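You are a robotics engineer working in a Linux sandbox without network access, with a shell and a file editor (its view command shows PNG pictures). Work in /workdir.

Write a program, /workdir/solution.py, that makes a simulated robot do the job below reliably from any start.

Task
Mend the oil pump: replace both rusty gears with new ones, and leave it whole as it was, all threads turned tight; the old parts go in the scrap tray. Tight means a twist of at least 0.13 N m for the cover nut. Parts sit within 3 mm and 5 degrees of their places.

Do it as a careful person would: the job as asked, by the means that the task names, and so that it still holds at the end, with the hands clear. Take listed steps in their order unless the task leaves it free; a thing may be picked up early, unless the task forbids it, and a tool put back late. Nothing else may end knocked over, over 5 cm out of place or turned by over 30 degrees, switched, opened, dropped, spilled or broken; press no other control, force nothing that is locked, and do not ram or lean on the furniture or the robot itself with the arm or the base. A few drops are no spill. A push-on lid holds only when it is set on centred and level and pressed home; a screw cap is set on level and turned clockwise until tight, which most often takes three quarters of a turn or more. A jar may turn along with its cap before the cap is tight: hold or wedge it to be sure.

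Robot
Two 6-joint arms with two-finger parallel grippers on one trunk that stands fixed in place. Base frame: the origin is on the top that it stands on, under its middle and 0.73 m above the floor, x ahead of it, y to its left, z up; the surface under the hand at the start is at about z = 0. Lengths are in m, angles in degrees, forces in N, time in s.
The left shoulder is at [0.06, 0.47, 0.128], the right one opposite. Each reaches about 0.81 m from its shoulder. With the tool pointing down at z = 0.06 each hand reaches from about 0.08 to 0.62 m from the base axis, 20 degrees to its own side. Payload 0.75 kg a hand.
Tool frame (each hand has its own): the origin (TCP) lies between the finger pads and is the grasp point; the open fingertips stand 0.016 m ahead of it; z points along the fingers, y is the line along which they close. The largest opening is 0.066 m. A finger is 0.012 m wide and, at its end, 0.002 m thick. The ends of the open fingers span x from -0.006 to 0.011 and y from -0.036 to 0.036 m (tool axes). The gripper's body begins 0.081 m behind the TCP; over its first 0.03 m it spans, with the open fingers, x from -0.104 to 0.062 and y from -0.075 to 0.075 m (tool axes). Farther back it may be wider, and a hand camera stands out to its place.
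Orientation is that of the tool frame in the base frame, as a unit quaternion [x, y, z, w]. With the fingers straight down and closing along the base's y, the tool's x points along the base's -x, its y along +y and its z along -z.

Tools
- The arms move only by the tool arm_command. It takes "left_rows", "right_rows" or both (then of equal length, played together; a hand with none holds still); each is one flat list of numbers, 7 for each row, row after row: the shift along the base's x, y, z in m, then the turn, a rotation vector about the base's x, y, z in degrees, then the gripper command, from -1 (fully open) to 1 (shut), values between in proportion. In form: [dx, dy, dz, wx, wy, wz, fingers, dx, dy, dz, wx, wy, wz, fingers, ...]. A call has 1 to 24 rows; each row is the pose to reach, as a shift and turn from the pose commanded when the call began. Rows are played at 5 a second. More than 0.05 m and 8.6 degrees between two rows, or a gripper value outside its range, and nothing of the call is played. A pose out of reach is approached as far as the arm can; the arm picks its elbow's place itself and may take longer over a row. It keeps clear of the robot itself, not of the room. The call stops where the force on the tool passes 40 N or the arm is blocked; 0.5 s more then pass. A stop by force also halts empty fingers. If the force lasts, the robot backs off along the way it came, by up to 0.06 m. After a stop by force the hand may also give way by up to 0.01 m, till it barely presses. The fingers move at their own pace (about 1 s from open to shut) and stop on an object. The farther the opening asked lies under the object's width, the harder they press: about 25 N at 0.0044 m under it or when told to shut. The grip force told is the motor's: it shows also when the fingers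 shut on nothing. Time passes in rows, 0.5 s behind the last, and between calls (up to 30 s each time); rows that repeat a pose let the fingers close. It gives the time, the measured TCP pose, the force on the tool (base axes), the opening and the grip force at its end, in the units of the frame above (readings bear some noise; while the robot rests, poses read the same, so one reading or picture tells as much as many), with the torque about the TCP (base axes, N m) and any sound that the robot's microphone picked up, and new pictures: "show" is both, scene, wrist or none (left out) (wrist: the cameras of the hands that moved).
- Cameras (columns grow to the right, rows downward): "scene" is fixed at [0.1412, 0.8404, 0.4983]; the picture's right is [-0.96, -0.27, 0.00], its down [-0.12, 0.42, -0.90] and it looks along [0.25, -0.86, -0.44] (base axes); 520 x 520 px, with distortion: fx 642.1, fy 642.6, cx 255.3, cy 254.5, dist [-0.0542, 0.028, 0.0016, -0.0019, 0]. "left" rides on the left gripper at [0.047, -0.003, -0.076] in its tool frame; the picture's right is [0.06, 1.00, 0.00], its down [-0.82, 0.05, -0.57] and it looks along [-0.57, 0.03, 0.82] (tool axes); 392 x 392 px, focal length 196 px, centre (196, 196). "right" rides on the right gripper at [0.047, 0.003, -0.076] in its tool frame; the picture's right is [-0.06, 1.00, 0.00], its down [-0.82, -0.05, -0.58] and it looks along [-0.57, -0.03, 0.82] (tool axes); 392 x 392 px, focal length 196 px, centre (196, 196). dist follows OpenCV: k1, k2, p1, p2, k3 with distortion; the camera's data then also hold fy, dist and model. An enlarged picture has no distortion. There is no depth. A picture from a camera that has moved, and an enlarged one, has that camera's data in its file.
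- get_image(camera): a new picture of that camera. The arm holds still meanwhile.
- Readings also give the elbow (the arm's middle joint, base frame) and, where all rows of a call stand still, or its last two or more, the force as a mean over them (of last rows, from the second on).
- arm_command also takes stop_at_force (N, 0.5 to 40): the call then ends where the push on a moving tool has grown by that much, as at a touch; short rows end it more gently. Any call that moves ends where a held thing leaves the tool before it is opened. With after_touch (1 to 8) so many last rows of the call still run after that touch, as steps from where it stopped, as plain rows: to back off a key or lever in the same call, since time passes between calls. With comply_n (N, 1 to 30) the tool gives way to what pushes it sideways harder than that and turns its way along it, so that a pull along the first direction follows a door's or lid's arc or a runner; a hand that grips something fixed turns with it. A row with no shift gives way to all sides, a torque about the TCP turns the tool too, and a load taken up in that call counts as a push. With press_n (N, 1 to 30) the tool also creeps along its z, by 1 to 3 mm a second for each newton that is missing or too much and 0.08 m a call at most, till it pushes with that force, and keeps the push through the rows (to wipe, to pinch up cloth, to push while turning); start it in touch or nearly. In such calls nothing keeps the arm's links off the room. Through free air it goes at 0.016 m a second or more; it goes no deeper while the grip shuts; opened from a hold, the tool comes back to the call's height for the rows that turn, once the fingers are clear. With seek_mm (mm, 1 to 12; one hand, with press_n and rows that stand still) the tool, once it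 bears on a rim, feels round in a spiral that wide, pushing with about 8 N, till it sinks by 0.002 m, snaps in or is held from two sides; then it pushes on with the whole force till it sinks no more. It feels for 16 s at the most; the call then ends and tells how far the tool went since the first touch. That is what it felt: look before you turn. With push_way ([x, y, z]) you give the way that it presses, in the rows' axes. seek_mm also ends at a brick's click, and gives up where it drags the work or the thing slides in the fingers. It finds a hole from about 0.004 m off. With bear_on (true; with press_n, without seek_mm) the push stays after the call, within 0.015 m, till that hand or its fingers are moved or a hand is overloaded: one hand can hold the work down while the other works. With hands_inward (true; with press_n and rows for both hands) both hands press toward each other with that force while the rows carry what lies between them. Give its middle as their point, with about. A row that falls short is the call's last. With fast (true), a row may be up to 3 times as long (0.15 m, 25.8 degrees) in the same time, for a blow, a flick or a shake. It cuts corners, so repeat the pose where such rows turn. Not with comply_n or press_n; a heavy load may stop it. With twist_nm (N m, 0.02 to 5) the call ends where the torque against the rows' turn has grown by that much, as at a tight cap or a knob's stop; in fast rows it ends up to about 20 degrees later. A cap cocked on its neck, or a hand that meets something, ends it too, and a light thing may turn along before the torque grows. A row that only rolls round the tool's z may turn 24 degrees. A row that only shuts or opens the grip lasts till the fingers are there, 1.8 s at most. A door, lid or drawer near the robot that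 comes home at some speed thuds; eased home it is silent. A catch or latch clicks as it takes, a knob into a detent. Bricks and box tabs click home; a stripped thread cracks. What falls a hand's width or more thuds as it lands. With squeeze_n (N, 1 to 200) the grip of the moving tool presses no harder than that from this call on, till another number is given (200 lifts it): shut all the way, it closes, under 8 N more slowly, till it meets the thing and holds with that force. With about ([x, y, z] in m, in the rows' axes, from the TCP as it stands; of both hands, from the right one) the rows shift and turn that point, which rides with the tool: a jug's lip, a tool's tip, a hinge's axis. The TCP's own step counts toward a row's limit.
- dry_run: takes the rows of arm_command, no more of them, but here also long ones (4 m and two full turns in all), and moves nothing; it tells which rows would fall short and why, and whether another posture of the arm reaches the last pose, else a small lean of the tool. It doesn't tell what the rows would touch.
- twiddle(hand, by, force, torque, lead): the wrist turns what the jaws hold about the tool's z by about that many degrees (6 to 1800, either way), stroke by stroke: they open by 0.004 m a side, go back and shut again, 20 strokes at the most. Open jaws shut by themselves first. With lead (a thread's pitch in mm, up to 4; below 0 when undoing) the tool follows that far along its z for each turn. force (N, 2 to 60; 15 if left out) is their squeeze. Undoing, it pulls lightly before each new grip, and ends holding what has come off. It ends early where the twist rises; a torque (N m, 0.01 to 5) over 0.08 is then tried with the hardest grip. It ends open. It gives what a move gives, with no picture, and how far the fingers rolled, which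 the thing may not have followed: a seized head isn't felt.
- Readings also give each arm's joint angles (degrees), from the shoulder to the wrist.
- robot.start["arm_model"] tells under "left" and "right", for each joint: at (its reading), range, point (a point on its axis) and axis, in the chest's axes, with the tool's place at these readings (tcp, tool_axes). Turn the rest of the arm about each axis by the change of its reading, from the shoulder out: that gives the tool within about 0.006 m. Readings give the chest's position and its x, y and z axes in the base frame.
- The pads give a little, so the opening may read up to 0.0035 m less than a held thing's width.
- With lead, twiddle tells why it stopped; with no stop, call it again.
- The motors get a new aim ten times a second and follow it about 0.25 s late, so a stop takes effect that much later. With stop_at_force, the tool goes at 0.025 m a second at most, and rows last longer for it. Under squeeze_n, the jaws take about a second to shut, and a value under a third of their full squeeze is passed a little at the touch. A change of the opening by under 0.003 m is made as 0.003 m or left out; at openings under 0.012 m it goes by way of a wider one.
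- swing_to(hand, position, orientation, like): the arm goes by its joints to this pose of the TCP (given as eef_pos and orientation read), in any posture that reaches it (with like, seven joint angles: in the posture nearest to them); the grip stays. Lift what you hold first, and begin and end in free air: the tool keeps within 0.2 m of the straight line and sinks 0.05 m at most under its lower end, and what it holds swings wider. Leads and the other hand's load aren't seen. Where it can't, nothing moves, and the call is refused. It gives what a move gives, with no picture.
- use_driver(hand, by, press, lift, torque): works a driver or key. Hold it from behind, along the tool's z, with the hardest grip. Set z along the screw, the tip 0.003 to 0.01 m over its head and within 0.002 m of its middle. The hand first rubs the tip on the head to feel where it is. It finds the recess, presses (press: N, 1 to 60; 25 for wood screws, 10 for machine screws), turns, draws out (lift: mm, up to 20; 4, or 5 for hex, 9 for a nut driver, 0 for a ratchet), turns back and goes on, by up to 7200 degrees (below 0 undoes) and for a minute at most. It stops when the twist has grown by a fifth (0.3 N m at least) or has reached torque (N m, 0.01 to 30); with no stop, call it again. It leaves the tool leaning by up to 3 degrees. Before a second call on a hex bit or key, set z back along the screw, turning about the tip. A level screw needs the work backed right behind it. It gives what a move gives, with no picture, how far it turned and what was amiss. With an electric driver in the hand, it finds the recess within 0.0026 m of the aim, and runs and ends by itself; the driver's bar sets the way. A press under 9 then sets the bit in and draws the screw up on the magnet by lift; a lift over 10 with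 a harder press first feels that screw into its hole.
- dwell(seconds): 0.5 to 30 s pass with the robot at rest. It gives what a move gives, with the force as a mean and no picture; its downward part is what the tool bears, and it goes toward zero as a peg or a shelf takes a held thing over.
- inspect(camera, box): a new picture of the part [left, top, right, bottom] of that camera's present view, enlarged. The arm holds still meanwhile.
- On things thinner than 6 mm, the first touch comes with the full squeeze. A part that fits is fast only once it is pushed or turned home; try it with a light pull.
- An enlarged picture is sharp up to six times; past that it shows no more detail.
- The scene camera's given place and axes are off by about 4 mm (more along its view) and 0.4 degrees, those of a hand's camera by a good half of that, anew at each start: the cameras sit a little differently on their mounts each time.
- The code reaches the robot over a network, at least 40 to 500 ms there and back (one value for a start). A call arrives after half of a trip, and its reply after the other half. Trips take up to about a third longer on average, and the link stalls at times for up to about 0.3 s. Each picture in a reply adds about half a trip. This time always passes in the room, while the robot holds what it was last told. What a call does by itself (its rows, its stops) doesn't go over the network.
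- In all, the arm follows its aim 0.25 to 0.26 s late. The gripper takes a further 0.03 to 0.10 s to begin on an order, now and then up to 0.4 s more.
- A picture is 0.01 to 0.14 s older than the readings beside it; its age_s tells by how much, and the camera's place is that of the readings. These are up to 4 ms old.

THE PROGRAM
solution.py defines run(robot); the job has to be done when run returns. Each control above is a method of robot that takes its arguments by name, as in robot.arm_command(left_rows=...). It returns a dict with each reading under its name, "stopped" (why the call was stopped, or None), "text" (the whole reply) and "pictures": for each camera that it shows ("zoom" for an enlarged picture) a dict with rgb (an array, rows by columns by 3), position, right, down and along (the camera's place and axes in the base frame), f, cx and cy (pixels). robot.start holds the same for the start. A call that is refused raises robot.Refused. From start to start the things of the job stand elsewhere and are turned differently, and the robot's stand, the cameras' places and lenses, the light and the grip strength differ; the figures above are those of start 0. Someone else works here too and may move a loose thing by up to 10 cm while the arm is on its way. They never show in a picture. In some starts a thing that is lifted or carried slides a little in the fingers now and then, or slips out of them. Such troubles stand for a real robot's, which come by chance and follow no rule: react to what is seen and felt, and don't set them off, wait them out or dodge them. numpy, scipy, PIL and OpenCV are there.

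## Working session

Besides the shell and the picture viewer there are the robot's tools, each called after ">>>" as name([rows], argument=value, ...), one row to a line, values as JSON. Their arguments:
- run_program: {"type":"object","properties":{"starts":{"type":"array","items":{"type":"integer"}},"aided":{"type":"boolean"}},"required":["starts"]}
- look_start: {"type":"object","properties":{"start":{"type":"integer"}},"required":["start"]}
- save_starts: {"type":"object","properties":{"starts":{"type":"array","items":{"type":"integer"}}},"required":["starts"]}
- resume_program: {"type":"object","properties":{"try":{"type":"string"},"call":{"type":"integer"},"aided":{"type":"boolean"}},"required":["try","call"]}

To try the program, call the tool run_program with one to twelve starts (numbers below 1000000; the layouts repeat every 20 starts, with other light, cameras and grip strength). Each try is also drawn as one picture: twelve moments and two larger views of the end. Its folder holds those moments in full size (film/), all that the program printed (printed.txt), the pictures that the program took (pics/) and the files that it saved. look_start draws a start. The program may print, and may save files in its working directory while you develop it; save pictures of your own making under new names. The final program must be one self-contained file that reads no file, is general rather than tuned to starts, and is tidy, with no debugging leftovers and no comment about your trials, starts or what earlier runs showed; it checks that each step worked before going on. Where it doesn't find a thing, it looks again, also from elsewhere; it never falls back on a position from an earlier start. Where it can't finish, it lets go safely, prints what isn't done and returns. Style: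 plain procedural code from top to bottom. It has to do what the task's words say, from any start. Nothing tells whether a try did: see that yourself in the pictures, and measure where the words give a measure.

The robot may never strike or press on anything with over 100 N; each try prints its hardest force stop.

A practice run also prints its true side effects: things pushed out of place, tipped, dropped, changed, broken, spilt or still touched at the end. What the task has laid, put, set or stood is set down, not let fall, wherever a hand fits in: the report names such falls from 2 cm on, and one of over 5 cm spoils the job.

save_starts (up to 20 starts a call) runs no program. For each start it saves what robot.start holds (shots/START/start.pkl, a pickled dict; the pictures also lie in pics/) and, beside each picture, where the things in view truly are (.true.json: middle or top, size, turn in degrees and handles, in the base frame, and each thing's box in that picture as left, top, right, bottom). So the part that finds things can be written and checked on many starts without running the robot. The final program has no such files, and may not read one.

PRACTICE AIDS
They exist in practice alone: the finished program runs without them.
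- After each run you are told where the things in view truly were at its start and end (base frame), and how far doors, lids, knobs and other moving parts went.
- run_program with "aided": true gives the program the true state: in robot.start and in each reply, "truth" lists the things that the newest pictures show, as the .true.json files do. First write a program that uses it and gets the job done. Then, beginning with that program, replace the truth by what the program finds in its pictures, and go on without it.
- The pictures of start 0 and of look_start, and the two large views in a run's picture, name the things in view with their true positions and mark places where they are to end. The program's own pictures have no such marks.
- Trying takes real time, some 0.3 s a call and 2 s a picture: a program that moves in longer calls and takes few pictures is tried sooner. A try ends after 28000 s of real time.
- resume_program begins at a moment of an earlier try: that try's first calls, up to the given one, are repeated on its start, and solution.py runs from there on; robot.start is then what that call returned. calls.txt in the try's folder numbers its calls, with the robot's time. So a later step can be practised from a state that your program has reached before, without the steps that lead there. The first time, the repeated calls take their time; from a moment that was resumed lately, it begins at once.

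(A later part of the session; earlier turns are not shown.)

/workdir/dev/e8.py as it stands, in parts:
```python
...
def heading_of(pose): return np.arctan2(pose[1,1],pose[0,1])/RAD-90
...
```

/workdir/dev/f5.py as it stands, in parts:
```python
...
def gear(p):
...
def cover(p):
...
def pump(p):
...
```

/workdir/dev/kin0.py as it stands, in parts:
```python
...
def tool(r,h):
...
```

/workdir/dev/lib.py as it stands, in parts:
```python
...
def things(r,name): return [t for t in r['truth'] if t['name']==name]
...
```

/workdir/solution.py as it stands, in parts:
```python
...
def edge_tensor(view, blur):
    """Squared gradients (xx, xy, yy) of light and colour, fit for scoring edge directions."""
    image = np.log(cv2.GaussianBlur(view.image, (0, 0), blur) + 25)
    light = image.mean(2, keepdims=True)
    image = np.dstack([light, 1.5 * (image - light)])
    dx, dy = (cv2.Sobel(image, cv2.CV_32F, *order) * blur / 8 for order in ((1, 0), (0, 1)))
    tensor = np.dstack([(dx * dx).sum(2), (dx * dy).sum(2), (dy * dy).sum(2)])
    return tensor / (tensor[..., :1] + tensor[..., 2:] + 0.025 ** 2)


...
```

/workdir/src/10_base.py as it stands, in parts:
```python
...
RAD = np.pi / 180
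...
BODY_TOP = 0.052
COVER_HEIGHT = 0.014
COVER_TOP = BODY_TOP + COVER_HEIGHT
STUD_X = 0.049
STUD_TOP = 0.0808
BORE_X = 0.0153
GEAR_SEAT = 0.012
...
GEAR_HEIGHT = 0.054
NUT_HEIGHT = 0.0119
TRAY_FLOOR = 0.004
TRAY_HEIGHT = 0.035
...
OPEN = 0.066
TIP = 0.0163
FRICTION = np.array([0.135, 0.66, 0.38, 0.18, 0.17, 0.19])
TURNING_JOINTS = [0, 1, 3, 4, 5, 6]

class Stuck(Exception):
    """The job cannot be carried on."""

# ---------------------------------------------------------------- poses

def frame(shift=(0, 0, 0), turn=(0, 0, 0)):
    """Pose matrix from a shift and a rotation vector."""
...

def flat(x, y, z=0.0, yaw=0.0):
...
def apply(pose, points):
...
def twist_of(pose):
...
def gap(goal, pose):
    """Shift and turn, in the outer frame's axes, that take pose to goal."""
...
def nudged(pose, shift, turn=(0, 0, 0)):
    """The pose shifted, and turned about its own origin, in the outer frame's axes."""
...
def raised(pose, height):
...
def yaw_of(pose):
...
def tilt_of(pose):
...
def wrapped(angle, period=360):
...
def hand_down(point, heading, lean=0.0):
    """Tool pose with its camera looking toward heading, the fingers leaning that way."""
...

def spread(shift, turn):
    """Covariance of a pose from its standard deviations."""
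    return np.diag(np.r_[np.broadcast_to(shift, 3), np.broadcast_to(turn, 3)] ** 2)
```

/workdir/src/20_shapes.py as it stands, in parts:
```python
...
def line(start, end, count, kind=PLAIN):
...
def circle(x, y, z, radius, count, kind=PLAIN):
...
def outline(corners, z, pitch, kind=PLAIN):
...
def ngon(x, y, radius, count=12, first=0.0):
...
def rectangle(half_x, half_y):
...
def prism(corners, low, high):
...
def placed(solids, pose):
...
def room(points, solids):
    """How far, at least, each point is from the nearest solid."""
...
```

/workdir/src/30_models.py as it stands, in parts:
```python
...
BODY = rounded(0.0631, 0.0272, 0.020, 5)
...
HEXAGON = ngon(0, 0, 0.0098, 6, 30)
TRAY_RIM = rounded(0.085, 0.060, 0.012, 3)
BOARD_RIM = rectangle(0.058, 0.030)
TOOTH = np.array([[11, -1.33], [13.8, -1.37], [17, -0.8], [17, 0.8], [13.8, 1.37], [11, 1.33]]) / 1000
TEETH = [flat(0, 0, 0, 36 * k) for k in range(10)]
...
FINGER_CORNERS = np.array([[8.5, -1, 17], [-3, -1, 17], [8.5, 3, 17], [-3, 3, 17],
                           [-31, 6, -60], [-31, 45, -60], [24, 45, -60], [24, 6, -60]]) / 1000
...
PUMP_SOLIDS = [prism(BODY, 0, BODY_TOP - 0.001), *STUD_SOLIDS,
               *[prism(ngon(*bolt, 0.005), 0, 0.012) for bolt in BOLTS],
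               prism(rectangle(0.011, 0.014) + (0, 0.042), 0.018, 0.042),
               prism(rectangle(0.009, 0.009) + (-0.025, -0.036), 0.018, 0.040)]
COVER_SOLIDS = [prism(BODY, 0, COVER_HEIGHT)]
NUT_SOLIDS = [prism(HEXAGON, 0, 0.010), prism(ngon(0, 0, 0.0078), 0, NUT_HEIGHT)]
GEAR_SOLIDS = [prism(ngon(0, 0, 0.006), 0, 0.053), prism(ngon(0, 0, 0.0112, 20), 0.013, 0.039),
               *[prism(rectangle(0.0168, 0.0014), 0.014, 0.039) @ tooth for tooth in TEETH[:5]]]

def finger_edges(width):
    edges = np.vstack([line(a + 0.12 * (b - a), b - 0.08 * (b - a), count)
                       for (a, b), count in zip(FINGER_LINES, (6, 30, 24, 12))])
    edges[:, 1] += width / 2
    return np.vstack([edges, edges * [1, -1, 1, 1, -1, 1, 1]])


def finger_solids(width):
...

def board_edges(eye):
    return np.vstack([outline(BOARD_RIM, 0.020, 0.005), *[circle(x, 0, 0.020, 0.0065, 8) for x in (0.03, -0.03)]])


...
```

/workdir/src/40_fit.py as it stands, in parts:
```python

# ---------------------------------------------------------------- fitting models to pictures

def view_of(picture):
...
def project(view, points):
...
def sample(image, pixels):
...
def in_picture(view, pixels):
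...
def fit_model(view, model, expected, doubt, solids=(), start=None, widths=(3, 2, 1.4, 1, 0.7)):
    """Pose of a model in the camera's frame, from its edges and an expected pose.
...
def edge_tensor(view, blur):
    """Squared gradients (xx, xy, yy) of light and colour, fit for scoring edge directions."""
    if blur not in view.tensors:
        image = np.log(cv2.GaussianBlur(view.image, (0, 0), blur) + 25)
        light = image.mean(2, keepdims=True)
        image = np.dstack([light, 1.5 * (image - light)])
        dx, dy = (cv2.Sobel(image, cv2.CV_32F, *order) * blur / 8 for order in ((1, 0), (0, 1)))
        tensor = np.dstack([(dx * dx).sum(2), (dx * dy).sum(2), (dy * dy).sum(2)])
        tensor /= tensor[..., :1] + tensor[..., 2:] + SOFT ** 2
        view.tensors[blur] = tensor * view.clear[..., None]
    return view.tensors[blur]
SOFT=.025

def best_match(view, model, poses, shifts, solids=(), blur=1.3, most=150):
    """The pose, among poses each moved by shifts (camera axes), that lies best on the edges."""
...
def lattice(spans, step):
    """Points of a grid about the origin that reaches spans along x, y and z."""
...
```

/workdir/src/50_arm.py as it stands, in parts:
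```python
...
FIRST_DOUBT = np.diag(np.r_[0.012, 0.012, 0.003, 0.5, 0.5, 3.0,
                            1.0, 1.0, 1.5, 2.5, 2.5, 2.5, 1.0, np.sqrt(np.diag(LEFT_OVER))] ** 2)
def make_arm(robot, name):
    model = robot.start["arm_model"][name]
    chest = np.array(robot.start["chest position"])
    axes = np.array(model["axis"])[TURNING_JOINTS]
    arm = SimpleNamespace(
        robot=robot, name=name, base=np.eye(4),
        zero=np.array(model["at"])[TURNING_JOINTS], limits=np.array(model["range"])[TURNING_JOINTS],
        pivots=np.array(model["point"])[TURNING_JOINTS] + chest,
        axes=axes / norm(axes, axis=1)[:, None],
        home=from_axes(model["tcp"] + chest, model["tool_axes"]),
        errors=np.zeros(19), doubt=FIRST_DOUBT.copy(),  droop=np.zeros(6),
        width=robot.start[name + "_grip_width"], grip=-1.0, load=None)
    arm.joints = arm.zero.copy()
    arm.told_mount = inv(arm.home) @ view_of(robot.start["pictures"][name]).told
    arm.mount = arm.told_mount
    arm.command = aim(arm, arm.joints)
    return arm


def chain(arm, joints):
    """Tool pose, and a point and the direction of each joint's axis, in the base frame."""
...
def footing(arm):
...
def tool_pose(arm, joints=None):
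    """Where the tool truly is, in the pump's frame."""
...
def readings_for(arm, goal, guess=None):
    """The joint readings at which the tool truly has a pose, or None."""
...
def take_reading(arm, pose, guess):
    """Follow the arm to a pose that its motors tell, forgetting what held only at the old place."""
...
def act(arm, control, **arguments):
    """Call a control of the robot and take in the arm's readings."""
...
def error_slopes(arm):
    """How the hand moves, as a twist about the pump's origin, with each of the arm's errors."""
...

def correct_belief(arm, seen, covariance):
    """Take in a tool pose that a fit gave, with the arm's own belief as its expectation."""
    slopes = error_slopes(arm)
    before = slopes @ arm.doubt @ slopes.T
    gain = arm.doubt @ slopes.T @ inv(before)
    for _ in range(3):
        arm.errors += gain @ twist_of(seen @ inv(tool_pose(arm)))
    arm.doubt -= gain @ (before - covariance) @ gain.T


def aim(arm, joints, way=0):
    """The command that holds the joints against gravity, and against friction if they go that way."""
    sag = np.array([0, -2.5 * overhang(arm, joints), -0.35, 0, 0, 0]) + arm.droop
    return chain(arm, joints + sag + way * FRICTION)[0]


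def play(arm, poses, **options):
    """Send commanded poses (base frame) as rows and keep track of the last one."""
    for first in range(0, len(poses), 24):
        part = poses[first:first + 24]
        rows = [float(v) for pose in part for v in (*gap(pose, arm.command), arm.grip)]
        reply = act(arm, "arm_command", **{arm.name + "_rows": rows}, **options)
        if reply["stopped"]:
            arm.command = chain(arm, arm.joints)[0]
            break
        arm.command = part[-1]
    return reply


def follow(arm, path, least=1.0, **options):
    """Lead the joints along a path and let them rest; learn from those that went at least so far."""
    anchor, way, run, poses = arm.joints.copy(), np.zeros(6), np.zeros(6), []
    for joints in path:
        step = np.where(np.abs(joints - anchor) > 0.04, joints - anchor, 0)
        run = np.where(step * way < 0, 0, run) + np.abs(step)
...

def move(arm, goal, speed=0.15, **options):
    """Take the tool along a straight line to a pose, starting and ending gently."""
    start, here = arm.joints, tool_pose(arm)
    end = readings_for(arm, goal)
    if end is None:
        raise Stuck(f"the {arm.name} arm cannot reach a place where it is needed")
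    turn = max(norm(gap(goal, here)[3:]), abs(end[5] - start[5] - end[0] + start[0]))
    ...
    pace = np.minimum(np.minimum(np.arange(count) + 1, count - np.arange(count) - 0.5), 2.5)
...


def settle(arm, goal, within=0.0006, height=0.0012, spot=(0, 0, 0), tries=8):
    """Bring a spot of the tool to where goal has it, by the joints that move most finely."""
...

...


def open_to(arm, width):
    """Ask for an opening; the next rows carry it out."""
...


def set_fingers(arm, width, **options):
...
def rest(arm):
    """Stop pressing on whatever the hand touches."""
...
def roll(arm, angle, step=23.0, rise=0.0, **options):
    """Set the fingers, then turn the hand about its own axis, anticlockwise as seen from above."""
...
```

View /workdir/tmp/a.png

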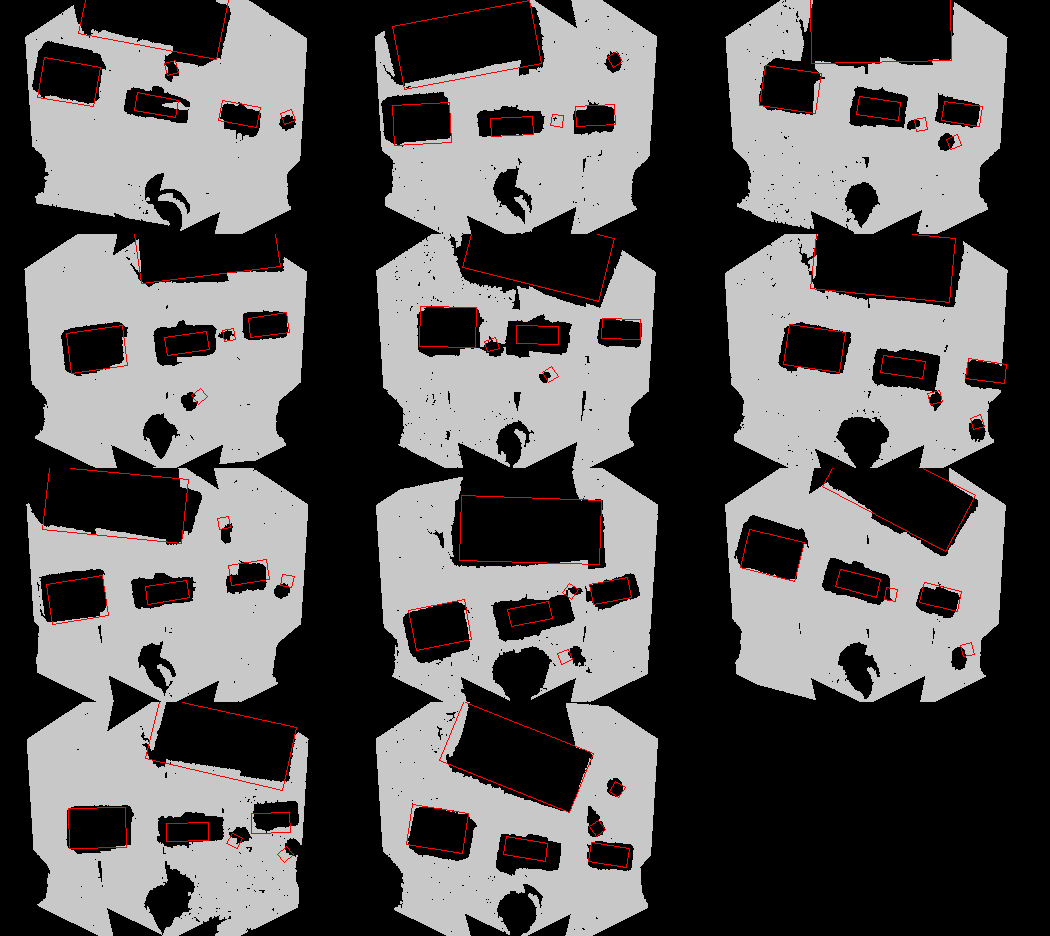

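```bash
cd /workdir && mkdir -p old && cp -r src old/src1 && python3 - <<'E'
s=open('src/30_models.py').read()
s=s[:s.index('\n\ndef board_edges')]
s=s.replace('BOARD_RIM = rectangle(0.058, 0.030)\n','')
s=s.replace('''

def finger_edges(width):''','''TRAY_SOLIDS = [prism(rectangle(*half) + side * np.array(middle), 0, TRAY_HEIGHT) for side in (1, -1)
               for half, middle in (((0.085, 0.002), (0, 0.058)), ((0.002, 0.060), (0.083, 0)))]
ROBOT_SOLIDS = [prism(ngon(0, 0, 0.045), 0, 1), prism(ngon(0, 0, 0.06), 0, 0.03),
                *[prism(ngon(0.06, y, 0.07), 0, 0.2) for y in (0.47, -0.47)]]
FINGER_RIBS = np.vstack([line(FINGER_CORNERS[tip], FINGER_CORNERS[root], 20)[:, :3]
                         for tip, root in ((0, 7), (1, 4), (2, 6), (3, 5))])
HAND_BODY = np.vstack([*[outline(rectangle(0.083, 0.075) - (0.021, 0), z, 0.02) for z in (-0.081, -0.111)],
                       outline(rectangle(0.025, 0.025) + (0.052, 0), -0.058, 0.015),
                       circle(0, 0, -0.2, 0.05, 12)])[:, :3]


def hand_points(width):
    finger = np.minimum(FINGER_RIBS + (0, width / 2, 0), 0.075)
    return np.vstack([finger, finger * [1, -1, 1], HAND_BODY])


def finger_edges(width):''')
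s+='''

# How each kind of thing is found and held. Its shape repeats after period; pad is the point of
# the hand that comes to lie on its axis at grip_height; sag is how far its weight lowers the hand.
NUT = SimpleNamespace(
    name="nut", edges=nut_edges, solids=NUT_SOLIDS, rim=HEXAGON * 1.1, height=NUT_HEIGHT,
    period=60, yaw_step=15, step=0.001, blur=1.0, seen_from=0.11,
    pad=(0, 0, 0.0125), grip_height=0.008, headings=range(30, 390, 60), leans=(0,),
    opening=0.031, width=0.0161, sag=0.0)
GEAR = SimpleNamespace(
    name="gear", edges=gear_edges, solids=GEAR_SOLIDS, rim=ngon(0, 0, 0.018), height=GEAR_HEIGHT,
    period=36, yaw_step=9, step=0.0012, blur=0.9, seen_from=0.17,
    pad=(0.002, 0, 0.0125), grip_height=0.0468, headings=range(0, 360, 18), leans=(0, 15, 30, -15, -25),
    opening=0.024, width=0.0112, sag=0.002)
COVER = SimpleNamespace(
    name="cover", edges=cover_edges, solids=COVER_SOLIDS, rim=outline(BODY, 0, 0.02)[:, :2],
    height=COVER_HEIGHT, period=180, yaw_step=6, step=0.003, blur=1.3, seen_from=0.2,
    pad=(0.0027, 0, 0.0125), grip_height=0.007, headings=(0, 180), leans=(0, 15, -15),
    opening=OPEN, width=0.0539, sag=0.005)
TRAY = SimpleNamespace(
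    name="scrap tray", edges=tray_edges, solids=TRAY_SOLIDS, rim=TRAY_RIM, height=TRAY_HEIGHT,
    period=180, yaw_step=6, step=0.004, blur=1.5, seen_from=0.24)
'''
open('src/30_models.py','w').write(s)

s=open('src/40_fit.py').read()
s=s.replace('SOFT ** 2','0.025 ** 2').replace('SOFT=.025\n','\n')
open('src/40_fit.py','w').write(s)

s=open('src/10_base.py').read()
s=s.replace('''TRAY_FLOOR =''','''NUT_FREE = 0.075
PITCH = 0.0015
TRAY_FLOOR =''')
s=s.replace('''TIP = 0.0163
''','''TIP = 0.0163
WRIST_ROOM = 150
''')
s=s.replace('''# ---------------------------------------------------------------- poses
''','''class Lost(Exception):
    """A part is not where it should be, or has left the hand."""


# ---------------------------------------------------------------- poses
''')
s=s.replace('''def spread(''','''def heading_of(tool):
    return np.arctan2(-tool[0, 1], tool[1, 1]) / RAD


def about(place):
    """Matrix that turns a twist about the outer frame's origin into one about place's own axes."""
    back = inv(place)
    change = np.kron(np.eye(2), back[:3, :3])
    change[:3, 3:] = np.cross(back[:3, 3], back[:3, :3].T).T * RAD
    return change


def apart(pose, other):
    """Distance of two poses as seen from above."""
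    return norm(pose[:2, 3] - other[:2, 3])


def spread(''')
open('src/10_base.py','w').write(s)

s=open('src/50_arm.py').read()
a=s.index('def correct_belief'); b=s.index('def aim(')
s=s[:a]+s[b:]
s=s.replace('''    return chain(arm, joints + sag + way * FRICTION)[0]''','''    return raised(chain(arm, joints + sag + way * FRICTION)[0], arm.load.kind.sag if arm.load else 0)''')
s=s.replace("doubt=FIRST_DOUBT.copy(),  droop","doubt=FIRST_DOUBT.copy(), droop").replace("grip=-1.0, load=None)","grip=-1.0, load=None, hold=None)")
s=s.replace('''            arm.command = chain(arm, arm.joints)[0]
            break
        arm.command = part[-1]
    return reply
''','''            arm.command = chain(arm, arm.joints)[0]
            break
        arm.command = part[-1]
    if arm.load:
        arm.load.pose = tool_pose(arm) @ arm.hold
        if reply["stopped"]:
            act(arm, "dwell", seconds=1.0)
        if arm.width < arm.load.kind.width - 0.004:
            raise Lost(f"the {arm.load.kind.name} slipped out of the fingers")
    return reply
''')
a=s.index('def move('); b=s.index('def settle(')
s=s[:a]+'''def straight_path(arm, here, goal, speed):
    """Joint readings that take the tool along a straight line, starting and ending gently."""
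    start, end = readings_for(arm, here), readings_for(arm, goal)
    if start is None or end is None:
        raise Stuck(f"the {arm.name} arm cannot reach a place where it is needed")
    turn = max(norm(gap(goal, here)[3:]), abs(end[5] - start[5] - end[0] + start[0]))
    count = int(np.ceil(max(norm(goal[:3, 3] - here[:3, 3]) / (0.2 * speed), turn / 6.5) * 1.2)) + 1
    pace = np.minimum(np.minimum(np.arange(count) + 1, count - np.arange(count) - 0.5), 2.5)
    path = []
    for share in np.cumsum(pace) / pace.sum():
        between = start + share * (end - start)
        pose = tool_pose(arm, between)
        pose[:3, 3] = here[:3, 3] + share * (goal[:3, 3] - here[:3, 3])
        joints = readings_for(arm, pose, between)
        path.append(between if joints is None else joints)
    return path


def move(arm, goal, speed=0.15, **options):
    return follow(arm, straight_path(arm, tool_pose(arm), goal, speed), **options)


'''+s[b:]
s=s.replace('''def open_to(arm''','''def lower(arm, goal, stride=0.007):
    """Go down through goal until something bears the hand; gives how far above goal that is."""
    above = tool_pose(arm)[2, 3] - goal[2, 3]
    while above > -0.012:
        move(arm, raised(goal, above - stride), speed=0.04, least=np.inf)
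        before, above = above, tool_pose(arm)[2, 3] - goal[2, 3]
        if before - above < stride / 2:
            break
    return above


def open_to(arm''')
open('src/50_arm.py','w').write(s)
E
cat > src/60_look.py <<'E'


# ---------------------------------------------------------------- looking

WHOLE, UPPER_LEFT, UPPER_RIGHT = (0, 0, 392, 392), (0, 0, 220, 220), (172, 0, 392, 220)
AHEAD = (48, 0, 344, 296)
STANDING = spread([0.02, 0.02, 0.0005], [0.2, 0.2, 30])
LOOSE = spread([0.02, 0.02, 0.008], [4, 4, 30])
CELL = 0.004
CELLS = lattice([0.6, 0.6, 0], CELL).reshape(301, 301, 3)


def look(arm, box=AHEAD):
    """An enlarged picture of the hand camera, with the camera's believed pose."""
    view = view_of(arm.robot.inspect(camera=arm.name, box=[int(v) for v in box])["pictures"]["zoom"])
    take_reading(arm, view.told @ inv(arm.told_mount), arm.joints)
    view.pose = tool_pose(arm) @ arm.mount
    view.fingers = placed(finger_solids(arm.width), inv(arm.mount))
    for side in (1, -1):
        corners = apply(inv(arm.mount), (FINGER_CORNERS + [0, arm.width / 2, 0]) * [1, side, 1])
        cv2.fillConvexPoly(view.clear, cv2.convexHull(project(view, corners).astype(np.int32)), 0)
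    return view


def look_at(arm, thing, margin):
    """A picture of a thing and of a margin round it."""
    corners = np.vstack([np.c_[thing.kind.rim, np.full(len(thing.kind.rim), z)] for z in (0, thing.kind.height)])
    points = apply(inv(tool_pose(arm) @ arm.mount) @ thing.pose, corners)
    pixels = project(arm.lens, points)
    size = int(np.clip(np.ptp(pixels, axis=0).max() + 2 * margin * arm.lens.focal / points[:, 2].mean(), 80, 392))
    corner = np.clip((pixels.min(0) + pixels.max(0) - size) // 2, 0, 392 - size)
    return look(arm, (*corner, *(corner + size)))


def calibrate_mount(arm, view):
    """Find how the camera sits on the hand from where it sees the fingers."""
    edges = finger_edges(arm.width)
    expected = inv(arm.told_mount)
    start, _ = best_match(view, lambda eye: edges, [expected], lattice([0.008] * 3, 0.0008))
    pose, _, found = fit_model(view, lambda eye: edges, expected, spread(0.01, 0.02), start=start,
                               widths=(2, 1.4, 1, 0.7))
    if found > 0.6:
        arm.mount = inv(pose)
    return found > 0.6


def sight(arm, view, model, place, doubt, solids, start, widths):
    """Fit a model that should stand at place, give or take doubt, and correct the arm's belief by it.

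    Gives where the model stands, or None if the picture does not show it.
    """
    slopes = about(place) @ error_slopes(arm)
    before = slopes @ arm.doubt @ slopes.T + doubt
    seen, after, found = fit_model(view, model, inv(view.pose) @ place, before, solids, start, widths)
    if found < 0.55:
        return None
    gain = arm.doubt @ slopes.T @ inv(before)
    for _ in range(3):
        miss = twist_of(inv(place) @ tool_pose(arm) @ arm.mount @ seen)
        arm.errors -= gain @ miss
        place = place @ frame(*(doubt @ inv(before) @ miss).reshape(2, 3))
    arm.doubt -= gain @ (before - after) @ gain.T
    view.pose = tool_pose(arm) @ arm.mount
    return place


def solids_of(shop, but=()):
    return [solid for thing in shop.things if not any(thing is other for other in but)
            for solid in placed(thing.kind.solids, thing.pose)]


def sight_pump(shop, arm, view):
    """Fit the pump in a picture; tells whether it was there."""
    on = norm(shop.cover.pose[:3, 3] - (0, 0, BODY_TOP)) < 0.003
    model = closed_pump_edges if on else open_pump_edges
    expected = inv(view.pose)
    solids = view.fingers + placed(solids_of(shop, [shop.cover] * int(on)), expected)
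    slopes = error_slopes(arm)
    start = None
    if np.trace((slopes @ arm.doubt @ slopes.T)[:2, :2]) > 0.003 ** 2:
        poses = [expected @ flat(0, 0, z, yaw) for z in (-0.01, 0, 0.01) for yaw in (-5, -2.5, 0, 2.5, 5)]
        start, _ = best_match(view, model, poses, lattice([0.05, 0.05, 0], 0.0025) @ expected[:3, :3].T, solids, 2.0)
    return sight(arm, view, model, np.eye(4), np.zeros((6, 6)), solids, start, (4, 3, 2, 1.4, 1, 0.7)) is not None


def recognise(shop, arm, thing, span, doubt=STANDING):
    """Measure a thing that should be within span of its place; tells whether it is."""
    kind, view = thing.kind, look_at(arm, thing, span + 0.004)
    back = inv(view.pose)
    solids = view.fingers + placed(PUMP_SOLIDS + solids_of(shop, [thing]), back)
    reach = min(kind.period / 2, 900 * span)
    poses = [back @ thing.pose @ flat(0, 0, z, yaw) for z in (-span / 3, 0, span / 3)
             for yaw in np.arange(-(reach // kind.yaw_step), reach // kind.yaw_step + 1) * kind.yaw_step]
    start, _ = best_match(view, kind.edges, poses, lattice([span, span, 0], span / 16) @ back[:3, :3].T, solids, 2.0)
    pose = sight(arm, view, kind.edges, thing.pose, doubt, solids, start, (3, 2, 1.4, 1))
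    if pose is not None:
        thing.pose = pose
    return pose is not None


def measure_hold(arm):
    """Find how the load sits in the fingers."""
    load, kind = arm.load, arm.load.kind
    view = look_at(arm, load, 0.01)
    expected = inv(arm.mount) @ arm.hold
    pose, _, found = fit_model(view, kind.edges, expected, spread(0.002, 1.5), view.fingers, None, (4, 3, 2, 1.4, 1))
    if found < 0.6:
        pad = frame(kind.pad)
        poses = [inv(arm.mount) @ pad @ frame(turn=(0, tilt, 0)) @ inv(pad) @ arm.hold @ flat(0, 0, 0, yaw)
                 for tilt in range(-30, 31, 5) for yaw in (-kind.period / 3, 0, kind.period / 3)]
        start, _ = best_match(view, kind.edges, poses, lattice([0.008, 0, 0.008], 0.0005) @ arm.mount[:3, :3],
                              view.fingers, 2.0)
        pose, _, found = fit_model(view, kind.edges, start, spread(0.002, 4), view.fingers, None, (3, 2, 1.4, 1))
    if found > 0.5:
        arm.hold = arm.mount @ pose
        load.pose = tool_pose(arm) @ arm.hold
    return found > 0.5


def search(view, model, poses, centre, span, step, blur):
    """The best match on each tile of the table around centre, as (score, pose), best first."""
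    back, tile = inv(view.pose), 32 * step
    shifts = lattice([tile / 2, tile / 2, 0], step) @ back[:3, :3].T
    hits = []
    for middle in lattice([span + tile / 2, span + tile / 2, 0], tile) + (*centre, 0):
        pixel = project(view, apply(back, middle))
        if (np.abs(pixel / len(view.image) - 0.5) < 0.6).all():
            pose, score = best_match(view, model, [back @ flat(*middle) @ pose for pose in poses], shifts,
                                     blur=blur, most=100)
            hits.append((score, view.pose @ pose))
    return sorted(hits, key=lambda hit: -hit[0])


def detect(view, kind, taken):
    """Things of a kind that stand in a picture away from the taken places, as (quality, pose)."""
    poses = [flat(0, 0, 0, yaw) for yaw in range(0, kind.period, kind.yaw_step)]
    hits = [(score, pose) for score, pose in search(view, kind.edges, poses, view.pose[:2, 3], 0.3, kind.step, kind.blur)
            if all(apart(pose, other) > 0.015 for other in taken)]
    results = []
    for score, pose in hits[:3]:
        pose, _, found = fit_model(view, kind.edges, inv(view.pose) @ pose, spread([0.003, 0.003, 0.006], [2, 2, 8]),
                                   view.fingers, widths=(1.4, 1, 0.7))
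        pose = view.pose @ pose
        if found > 0.52:
            results.append((found * score, flat(*pose[:2, 3], 0, yaw_of(pose))))
    return sorted(results, key=lambda result: -result[0])


def bare_table(view):
    """Which cells of the table a picture shows as part of its largest plain patch."""
    tensor = edge_tensor(view, 1.3)
    plain = (tensor[..., 0] + tensor[..., 2] < 0.25) * view.clear
    plain = cv2.morphologyEx(plain, cv2.MORPH_OPEN, np.ones((7, 7), np.uint8))
    _, patches, sizes, _ = cv2.connectedComponentsWithStats(plain, connectivity=4)
    largest = (patches == 1 + sizes[1:, cv2.CC_STAT_AREA].argmax()).astype(np.uint8)
    pixels = project(view, apply(inv(view.pose), CELLS))
    return (sample(largest, pixels) > 0) & in_picture(view, pixels)


def depth_into(cells):
    """For each cell, how far inside the marked cells it lies; below zero, how far outside."""
    inside, outside = (cv2.distanceTransform(mask.astype(np.uint8), cv2.DIST_L2, 5) for mask in (cells, ~cells))
    return (inside - outside) * CELL


def on_map(values, points):
    return sample(values, (points[None, :, :2] - CELLS[0, 0, :2]) / CELL)[0]
E
cat > src/70_plan.py <<'E'


# ---------------------------------------------------------------- choosing places and ways

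CRUISE = 0.094


def cramp(shop, arm, pose, width, thing=None):
    """How closely the hand, at a pose, comes to things: 0 is roomy, infinite is touching."""
    own = hand_points(width)
    points = apply(pose, own)
    solids = PUMP_SOLIDS + placed(ROBOT_SOLIDS, footing(arm)) + solids_of(shop, [thing])
    share = np.minimum(room(points, solids), points[:, 2]) / np.minimum(0.001 + 0.12 * (TIP - own[:, 2]), 0.015)
    if share.min() < 0:
        return np.inf
    over_tall = (on_map(shop.tall, points) + 0.015)[points[:, 2] < 0.28].max(initial=0)
    return 10 * max(0, 1 - share.min()) ** 2 + (over_tall / 0.02) ** 2


def strain(arm, pose):
    """How awkward a pose is for an arm: 0 is easy, infinite is out of reach."""
    if norm(pose[:2, 3] - apply(footing(arm), arm.pivots[0])[:2]) > 0.72:
        return np.inf
    joints = readings_for(arm, pose)
    if joints is None or joints[2] < 32 or (np.abs(joints - arm.limits.mean(1)) > np.ptp(arm.limits, axis=1) / 2 - 12).any():
        return np.inf
    return max(0, (70 - joints[2]) / 20) ** 2 + (joints[5] / 150) ** 2 + (joints[3] / 45) ** 2


def cruising(pose, hang):
    """The pose raised until what hangs so far under the tool clears the pump."""
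    return raised(pose, max(0, CRUISE + hang - pose[2, 3]))


def effort(shop, arm, pose, thing, hang):
    """What it costs to bring the hand down to a pose with a thing between its fingers."""
    cost = strain(arm, cruising(pose, hang))
    return cost + cramp(shop, arm, pose, thing.kind.opening, thing) if cost < np.inf else cost


def grip_on(thing, heading, lean):
    pad = apply(thing.pose, (0, 0, thing.kind.grip_height))
    return hand_down(pad, yaw_of(thing.pose) + heading, lean) @ inv(frame(thing.kind.pad))


def choose_place(shop, arm, thing, hold, places):
    """The easiest of some places for a thing held so, with its cost; earlier ones are preferred."""
    hang = -(flat(0, 0) @ inv(hold))[2, 3] * -1
    costs = [effort(shop, arm, place @ inv(hold), thing, hang) + 0.02 * rank for rank, place in enumerate(places)]
    return min(costs), places[int(np.argmin(costs))]


def choose_grip(shop, thing, places):
    """The arm, heading and lean with which a thing is best taken, and then brought to one of the places."""
    kind, options = thing.kind, []
    for arm in shop.arms:
        for lean in kind.leans:
            costs = [effort(shop, arm, grip_on(thing, heading, lean), thing, kind.grip_height + 0.0125)
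                     for heading in kind.headings]
            for index in np.argsort(costs)[:2]:
                cost, heading = costs[index] + abs(lean) / 15 + 0.5 * (arm is not shop.busy), kind.headings[index]
                if places and cost < min([option[0] for option in options], default=np.inf):
                    cost += choose_place(shop, arm, thing, inv(grip_on(thing, heading, lean)) @ thing.pose, places)[0]
                options.append((cost, arm, heading, lean))
    cost, *grip = min(options, key=lambda option: option[0])
    if cost == np.inf:
        raise Stuck(f"no hand can get at the {kind.name}")
    return grip


def free_places(shop, arm, thing):
    """Roomy places on the bare table within an arm's reach, the nearest to the pump first."""
    solids, shoulder = solids_of(shop, [thing]), apply(footing(arm), arm.pivots[0])
    rim, places = np.c_[thing.kind.rim, np.full(len(thing.kind.rim), 0.005)], []
    for point in lattice([0.3, 0.3, 0], 0.015):
        reach = norm(point[:2] - shoulder[:2])
        if not 0.2 < reach < 0.54 or apply(inv(footing(arm)), point)[0] < 0.06:
            continue
        for yaw in range(0, thing.kind.period, 90):
            points = apply(flat(*point, yaw), rim)
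            space = min(-on_map(shop.clutter, points).max(), room(points, solids).min())
            if space > 0.012:
                cost = norm(point) + 6 * max(0, 0.035 - space) + 2 * max(0, reach - 0.48) + yaw / 3000
                places.append((cost, flat(*point, yaw)))
    if not places:
        raise Stuck(f"there is no room on the table for the {thing.kind.name}")
    best = sorted(places, key=lambda place: place[0])[:24:2]
    return [place @ flat(0, 0, 0, yaw) for _, place in best for yaw in range(0, 360, max(60, thing.kind.period))]


def fly(shop, arm, goal, speed=0.18):
    """Take the hand up, across and down to a pose, by way of open space if it would come close to things."""
    here = tool_pose(arm)
    if apart(here, goal) > 0.015 or norm(gap(goal, here)[3:]) > 25:
        hang = here[2, 3] - arm.load.pose[2, 3] if arm.load else TIP
        start, end = cruising(here, hang), cruising(goal, hang)
        way = [start, end]
        cramps = [cramp(shop, arm, tool_pose(arm, joints), arm.width, arm.load)
                  for joints in straight_path(arm, start, end, speed)]
        if max(cramps) > max(cramps[0], cramps[-1]) + 3:
            side = np.clip(apply(inv(footing(arm)), end[:3, 3] + start[:3, 3] - footing(arm)[:3, 3])[1] / 2, -0.3, 0.3)
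            hub = apply(footing(arm), (0.2, side, max(start[2, 3], end[2, 3])))
            way[1:1] = [nudged(pose, hub - pose[:3, 3]) for pose in (start, end)]
    else:
        way = []
    for stop, following in zip(way, way[1:] + [goal]):
        if min(norm(gap(stop, other) * [1000, 1000, 250, 1, 1, 1]) for other in (tool_pose(arm), following)) > 2:
            move(arm, stop, speed)
    if move(arm, goal, speed)["stopped"]:
        move(arm, goal, speed / 2)
    if norm(gap(goal, tool_pose(arm))[:3]) > 0.025:
        raise Stuck(f"the {arm.name} arm is held up")


def stand_by(shop, arm):
    side = np.sign(arm.pivots[0, 1])
    fly(shop, arm, footing(arm) @ hand_down((0.27, 0.44 * side, 0.28), -30 * side), 0.22)


def travel(shop, arm, goal):
    """Take a hand to a pose, with the other one out of the way."""
    if shop.busy is not arm:
        stand_by(shop, shop.busy)
        shop.busy = arm
    fly(shop, arm, goal)


def go_and_see(shop, point, distance, arms):
    """Point a hand's camera at a point from above; gives the arm, or None if none can."""
    options = []
    for arm in arms:
        for heading in range(0, 360, 30):
            for lean in (0, 20):
                pose = hand_down(point, heading, lean) @ frame((0, 0, -distance))
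                cost = strain(arm, pose) + lean / 15 + (arm is not shop.busy)
                if cost < np.inf:
                    cost += cramp(shop, arm, pose, OPEN) + abs(wrapped(heading - heading_of(tool_pose(arm)))) / 180
                    options.append((cost, arm, pose))
    cost, arm, pose = min(options, key=lambda option: option[0], default=(np.inf, None, None))
    if cost == np.inf:
        return None
    travel(shop, arm, pose)
    return arm
E
sed -i 's/    hang = -(flat(0, 0) @ inv(hold))\[2, 3\] \* -1/    hang = inv(hold)[2, 3]/' src/70_plan.py
cat > src/80_work.py <<'E'


# ---------------------------------------------------------------- finding things

def add_thing(shop, kind, pose, rusty=False):
    thing = SimpleNamespace(kind=kind, pose=pose, rusty=rusty)
    shop.things.append(thing)
    return thing


def places_taken(shop, thing):
    return shop.false_alarms + [other.pose for other in shop.things if other.kind is thing.kind and other is not thing]


def hunt(shop, thing):
    """Look for a thing from place after place, beginning where it was last known to be."""
    kind, last = thing.kind, thing.pose
    thing.pose = raised(last, -1)
    arms = [shop.busy] if shop.busy.load else shop.arms
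    points = apply(footing(shop.busy), lattice([0.24, 0.44, 0], 0.04) + (0.25, 0, 0))
    points = points[np.argsort(norm(points[:, :2] - last[:2, 3], axis=1))]
    margin = norm(kind.rim, axis=1).max()
    for distance in (kind.seen_from, 0.8 * kind.seen_from):
        unseen = np.ones(len(points), bool)
        for index, point in enumerate(points):
            if not unseen[index] or on_map(shop.tall, point[None])[0] > 0:
                continue
            arm = go_and_see(shop, point + (0, 0, kind.height), distance, arms)
            if arm is None:
                continue
            view = look(arm, WHOLE if kind is TRAY else AHEAD)
            for _, pose in detect(view, kind, places_taken(shop, thing))[:1]:
                yaw = yaw_of(last) + wrapped(yaw_of(pose) - yaw_of(last), kind.period)
                thing.pose = flat(*pose[:3, 3], yaw)
                return
            rims = apply(inv(view.pose), points[:, None] + np.c_[ngon(0, 0, margin, 4), np.full(4, kind.height)])
            unseen &= ~((sample(view.clear, project(view, rims)) > 0).all(1) & (rims[..., 2].max(1) < 2.2 * distance))
    raise Stuck(f"the {kind.name} is nowhere to be seen")


def find_pump(shop, arm):
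    """Make the pump's frame the one that everything is reckoned in."""
    for x, y in ((0.24, -0.12), (0.24, -0.24), (0.24, 0.0), (0.16, -0.12), (0.32, -0.12)):
        move(arm, hand_down((x, y, 0.28), 90))
        view = look(arm, WHOLE)
        poses = [flat(0, 0, 0, yaw) for yaw in range(-135, -44, 6)]
        score, pose = search(view, closed_pump_edges, poses, (0.24, 0), 0.16, 0.004, 1.5)[0]
        arm.base = inv(pose)
        view.pose = tool_pose(arm) @ arm.mount
        if score > 0.44 and sight_pump(shop, arm, view):
            return
        arm.base = np.eye(4)
    raise Stuck("the pump is nowhere to be seen")


def survey(shop):
    """Get to know both arms on the pump, map the table and find the tray and the new gears."""
    left, right = shop.arms
    stand_by(shop, left)
    find_pump(shop, right)
    left.base = footing(right)
    bare, gears, trays = np.zeros(CELLS.shape[:2], bool), [], []
    for arm, side, stations in ((right, -1, (0.0, 0.13, 0.26, 0.38)), (left, 1, (0.36, 0.24, 0.12))):
        for heading, shift in ((-60 * side, 0.07), (-120 * side, 0.03)):
            travel(shop, arm, hand_down((-shift * side, 0, 0.19), heading + 90, 10))
            sight_pump(shop, arm, look(arm))
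        for y in stations:
            travel(shop, arm, footing(arm) @ hand_down((0.24, side * y, 0.28), -90 * side))
            view = look(arm, WHOLE)
            sight_pump(shop, arm, view)
            trays += detect(view, TRAY, []) if side > 0 else []
            for box in (UPPER_LEFT, UPPER_RIGHT):
                view = look(arm, box)
                bare |= bare_table(view)
                gears += detect(view, GEAR, [gear.pose for gear in shop.old_gears])
    bare = cv2.morphologyEx(bare.astype(np.uint8), cv2.MORPH_CLOSE, np.ones((3, 3), np.uint8)) > 0
    shop.clutter = depth_into(~bare)
    shop.tall = depth_into(depth_into(shop.clutter > 0.085) > -0.12) 
    shop.tall = np.minimum(shop.tall, np.maximum(shop.clutter, shop.tall - 0.035))
    shop.tray = first_of(shop, TRAY, trays)
    shop.new_gears = [first_of(shop, GEAR, gears) for _ in range(2)]


def first_of(shop, kind, sightings):
    """A thing at the best sighting that is not yet taken, or wherever a hunt finds it."""
    thing = add_thing(shop, kind, np.eye(4))
    fresh = [(quality, pose) for quality, pose in sightings
             if all(apart(pose, other) > 0.03 for other in places_taken(shop, thing))]
    if fresh:
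        thing.pose = max(fresh, key=lambda sighting: sighting[0])[1]
    else:
        hunt(shop, thing)
    return thing


# ---------------------------------------------------------------- handling parts

def on_pump(pose):
    return room(pose[None, :3, 3] * [1, 1, 0], PUMP_SOLIDS[:1])[0] < 0.001


def on_stud(nut):
    return min(apart(nut.pose, flat(x, 0)) for x in (STUD_X, -STUD_X)) < 0.004


def take_hold(shop, thing, places=()):
    """Look at a thing from above and from close by, and shut a hand on it; gives the arm."""
    kind = thing.kind
    arm, heading, lean = choose_grip(shop, thing, places)
    open_to(arm, kind.opening)
    travel(shop, arm, cruising(raised(grip_on(thing, heading, lean), 0.02), TIP))
    if on_pump(thing.pose):
        sight_pump(shop, arm, look(arm))
    planned = thing.pose
    if not recognise(shop, arm, thing, 0.016):
        raise Lost(f"the {kind.name} is not in its place")
    heading -= wrapped(yaw_of(thing.pose) - yaw_of(planned)) * (kind is GEAR)
    move(arm, raised(grip_on(thing, heading, lean), 0.003), speed=0.08)
    if not recognise(shop, arm, thing, 0.005):
        raise Lost(f"the {kind.name} is not between the fingers")
    settle(arm, grip_on(thing, heading, lean), 0.001, spot=kind.pad)
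    set_fingers(arm, 0)
    if abs(arm.width - kind.width) > 0.003:
        raise Lost(f"the fingers missed the {kind.name}")
    return arm


def lift(arm, thing):
    """Draw a gripped thing straight up, clear of the pump, and see how it sits in the hand."""
    here = tool_pose(arm)
    arm.load, arm.hold = thing, inv(here) @ thing.pose
    goal = cruising(here, here[2, 3] - thing.pose[2, 3])
    move(arm, goal, speed=0.05 if on_pump(thing.pose) else 0.1)
    if goal[2, 3] - tool_pose(arm)[2, 3] > 0.012:
        raise Stuck(f"the {thing.kind.name} does not come free")
    measure_hold(arm)


def let_go(arm):
    """Open the fingers on a load that rests on something."""
    kind, arm.load = arm.load.kind, None
    rest(arm)
    set_fingers(arm, kind.opening)


def back_off(arm):
    move(arm, cruising(raised(tool_pose(arm), 0.02), TIP), speed=0.1)


def set_down(shop, arm, places):
    """Stand the load on the table or in the tray, at the easiest of some places."""
    thing = arm.load
    cost, place = choose_place(shop, arm, thing, arm.hold, places)
    if cost == np.inf:
        raise Stuck(f"the {thing.kind.name} cannot be set down")
    travel(shop, arm, raised(place @ inv(arm.hold), 0.02))
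    measure_hold(arm)
    move(arm, raised(place @ inv(arm.hold), 0.008), speed=0.06)
    lower(arm, place @ inv(arm.hold))
    let_go(arm)
    thing.pose = flat(*thing.pose[:2, 3], place[2, 3], yaw_of(thing.pose))
    back_off(arm)
    if not recognise(shop, arm, thing, 0.01):
        raise Lost(f"the {thing.kind.name} did not stay where it was set down")


def fit_in(shop, arm, places, entry, slack):
    """Bring the load home on the pump; it meets its guides at entry above its place."""
    thing = arm.load
    cost, place = choose_place(shop, arm, thing, arm.hold, places)
    if cost == np.inf:
        raise Stuck(f"the {thing.kind.name} cannot be brought to its place")
    travel(shop, arm, raised(place @ inv(arm.hold), CRUISE - place[2, 3]))
    measure_hold(arm)
    sight_pump(shop, arm, look(arm))
    for shift in np.vstack([np.zeros((2, 2)), ngon(0, 0, 0.0015, 4), ngon(0, 0, 0.0028, 6, 30)]):
        move(arm, raised(place @ inv(arm.hold), entry + 0.004), speed=0.06)
        measure_hold(arm)
        sight_pump(shop, arm, look(arm))
        goal = nudged(place, (*shift, 0)) @ inv(arm.hold)
        settle(arm, raised(goal, entry + 0.003), spot=arm.hold[:3, 3])
        if lower(arm, goal) < slack:
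            return place
    raise Stuck(f"the {thing.kind.name} does not go into its place")


def is_home(shop, arm, thing, place, within):
    """Whether a picture shows a thing sitting level in its place."""
    sight_pump(shop, arm, look(arm))
    thing.pose = place
    if not recognise(shop, arm, thing, 0.008, LOOSE):
        return False
    if norm(thing.pose[:3, 3] - place[:3, 3]) > within or tilt_of(thing.pose) > 4:
        return False
    thing.pose = flat(*place[:3, 3], yaw_of(thing.pose))
    return True


# ---------------------------------------------------------------- screwing

def stroke(arm, nut, angle, **options):
    """Turn a gripped nut, anticlockwise for angles above zero, and keep track of it."""
    before = arm.joints[5]
    reply = roll(arm, angle, **options)
    turned = before - arm.joints[5]
    nut.pose = nut.pose @ flat(0, 0, turned / 360 * PITCH, turned)
    nut.pose[2, 3] = np.clip(nut.pose[2, 3], COVER_TOP, NUT_FREE)
    return reply


def regrip(shop, arm, nut, way):
    """Open, wind the wrist back for a long stroke that way, and take the nut by its flats again."""
    open_to(arm, NUT.opening)
    back = 60 * ((WRIST_ROOM + 10 - way * arm.joints[5]) // 60)
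    if back > 0:
        roll(arm, -way * back)
    for _ in range(3):
        heading = heading_of(tool_pose(arm)) - yaw_of(nut.pose)
        settle(arm, grip_on(nut, heading - wrapped(heading - 30, 60), 0), 0.0013, 0.0016, NUT.pad)
        set_fingers(arm, 0)
        if abs(arm.width - NUT.width) < 0.0015:
            return
        set_fingers(arm, NUT.opening)
        if not recognise(shop, arm, nut, 0.012, LOOSE):
            break
    raise Lost("the fingers missed the nut")


def unscrew(shop, arm, nut):
    """Turn a gripped nut off its stud, till a light pull lifts it."""
    to_go = (NUT_FREE - nut.pose[2, 3]) / PITCH * 360 + 140
    while to_go > -1500:
        angle = min(arm.joints[5] + WRIST_ROOM, max(to_go, 120))
        if angle > 10:
            stroke(arm, nut, angle, rise=min(angle / 360 * PITCH, NUT_FREE - nut.pose[2, 3]))
            to_go -= angle
        if to_go < 10:
            here = tool_pose(arm)
            move(arm, raised(here, 0.006), speed=0.03, least=np.inf)
            if tool_pose(arm)[2, 3] - here[2, 3] > 0.0035:
                nut.pose = tool_pose(arm) @ inv(here) @ nut.pose
                return
            rest(arm)
        regrip(shop, arm, nut, 1)
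    raise Stuck("a cover nut does not come off")


def twist_on(arm, reply):
    return abs(reply[arm.name + "_moment"][2])


def screw_down(shop, arm, nut):
    """Run a gripped nut down its stud and turn it tight."""
    to_go, drag = (nut.pose[2, 3] - COVER_TOP) / PITCH * 360, []
    while to_go > -1500:
        angle = WRIST_ROOM - arm.joints[5]
        slow = to_go - angle < 200
        if slow and to_go > 300:
            slow, angle = False, to_go - 240
        if angle > 20:
            reply = stroke(arm, nut, -angle, step=5 if slow else 23, twist_nm=0.11 if slow else 0.2,
                           rise=-angle / 360 * PITCH * (not slow))
            to_go -= angle
            if not reply["stopped"]:
                drag.append(twist_on(arm, reply))
            elif tighten(arm, nut, min(drag, default=0.05)):
                return
        regrip(shop, arm, nut, -1)
    raise Stuck("a cover nut does not get tight")


def tighten(arm, nut, drag):
    """Turn in small steps till the twist, over and above the drag, is well past what is asked."""
    for _ in range(16):
        if arm.joints[5] > WRIST_ROOM + 15:
            break
        if twist_on(arm, stroke(arm, nut, -3)) > drag + 0.21:
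            return True
    return False


# ---------------------------------------------------------------- the steps of the job

def put_aside(shop, thing):
    arm = take_hold(shop, thing)
    if thing.kind is NUT and on_stud(thing):
        unscrew(shop, arm, thing)
    lift(arm, thing)
    set_down(shop, arm, free_places(shop, arm, thing))


def tray_places(shop, gear):
    others = solids_of(shop, [gear, shop.tray])
    spots = [shop.tray.pose @ flat(x, y, TRAY_FLOOR) for x in (0.03, -0.03) for y in (0.012, -0.012)]
    return [spot @ flat(0, 0, 0, yaw) for spot in spots if room(raised(spot, 0.02)[None, :3, 3], others)[0] > 0.028
            for yaw in range(0, 360, 45)]


def scrap(shop, gear):
    arm = take_hold(shop, gear, tray_places(shop, gear))
    lift(arm, gear)
    place = choose_place(shop, arm, gear, arm.hold, tray_places(shop, gear))[1]
    travel(shop, arm, raised(place @ inv(arm.hold), CRUISE + 0.03))
    if not recognise(shop, arm, shop.tray, 0.02):
        hunt(shop, shop.tray)
    set_down(shop, arm, tray_places(shop, gear))


def fit_gear(shop, gear, seat):
    places = [seat @ flat(0, 0, 0, yaw) for yaw in range(0, 360, GEAR.period)]
    arm = take_hold(shop, gear, places)
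    lift(arm, gear)
    place = fit_in(shop, arm, places, BODY_TOP - GEAR_SEAT - 0.014, 0.004)
    let_go(arm)
    back_off(arm)
    if not is_home(shop, arm, gear, place, 0.002):
        raise Lost("the new gear is not seated")


def fit_cover(shop, cover):
    place = flat(0, 0, BODY_TOP)
    arm = take_hold(shop, cover, [place])
    lift(arm, cover)
    fit_in(shop, arm, [place], STUD_TOP - BODY_TOP, 0.003)
    let_go(arm)
    back_off(arm)
    if not is_home(shop, arm, cover, place, 0.002):
        raise Lost("the cover is not seated")


def fit_nut(shop, nut, x):
    places = [flat(x, 0, NUT_FREE, yaw) for yaw in range(0, 360, 30)]
    arm = take_hold(shop, nut, places)
    if not on_stud(nut):
        lift(arm, nut)
        fit_in(shop, arm, places, STUD_TOP - NUT_FREE, 0.0025)
        arm.load, nut.pose = None, flat(x, 0, NUT_FREE, yaw_of(nut.pose))
    screw_down(shop, arm, nut)
    rest(arm)
    set_fingers(arm, NUT.opening)
    back_off(arm)
    if not is_home(shop, arm, nut, flat(x, 0, COVER_TOP, yaw_of(nut.pose)), 0.002):
        raise Lost("the nut is not down on the cover")


def attempt(shop, step, thing, *arguments):
    """Do a step with a part; when the part gets lost, find it and begin the step again."""
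    for _ in range(6):
        try:
            return step(shop, thing, *arguments)
        except Lost as trouble:
            print(f"{trouble}; looking for it")
            arm, shop.busy.load = shop.busy, None
            set_fingers(arm, thing.kind.opening)
            back_off(arm)
            if not (on_pump(thing.pose) and recognise(shop, arm, thing, 0.016, LOOSE)):
                hunt(shop, thing)
    raise Stuck(f"the {thing.kind.name} keeps getting lost")


def open_shop(robot):
    arms = [make_arm(robot, name) for name in ("left", "right")]
    nowhere = np.full(CELLS.shape[:2], -1, np.float32)
    shop = SimpleNamespace(arms=arms, busy=arms[1], things=[], false_alarms=[], clutter=nowhere, tall=nowhere)
    for arm in arms:
        arm.lens = view_of(robot.start["pictures"][arm.name])
        calibrate_mount(arm, arm.lens) or calibrate_mount(arm, look(arm, WHOLE))
    shop.seats = [flat(-BORE_X, 0, GEAR_SEAT), flat(BORE_X, 0, GEAR_SEAT, 18)]
    shop.cover = add_thing(shop, COVER, flat(0, 0, BODY_TOP))
    shop.nuts = [add_thing(shop, NUT, flat(x, 0, COVER_TOP)) for x in (-STUD_X, STUD_X)]
    shop.old_gears = [add_thing(shop, GEAR, seat, rusty=True) for seat in shop.seats]
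    return shop


def run(robot):
    shop = open_shop(robot)
    survey(shop)
    steps = [*[("take off a cover nut", put_aside, nut) for nut in shop.nuts],
             ("take off the cover", put_aside, shop.cover),
             *[("scrap a rusty gear", scrap, gear) for gear in shop.old_gears],
             *[("fit a new gear", fit_gear, gear, seat) for gear, seat in zip(shop.new_gears, shop.seats)],
             ("put the cover back", fit_cover, shop.cover),
             *[("tighten a cover nut", fit_nut, nut, x) for nut, x in zip(shop.nuts[::-1], (STUD_X, -STUD_X))]]
    for name, *step in steps:
        attempt(shop, *step)
    stand_by(shop, shop.busy)
    print("The pump is mended.")
E
```

```text
(no output)
```

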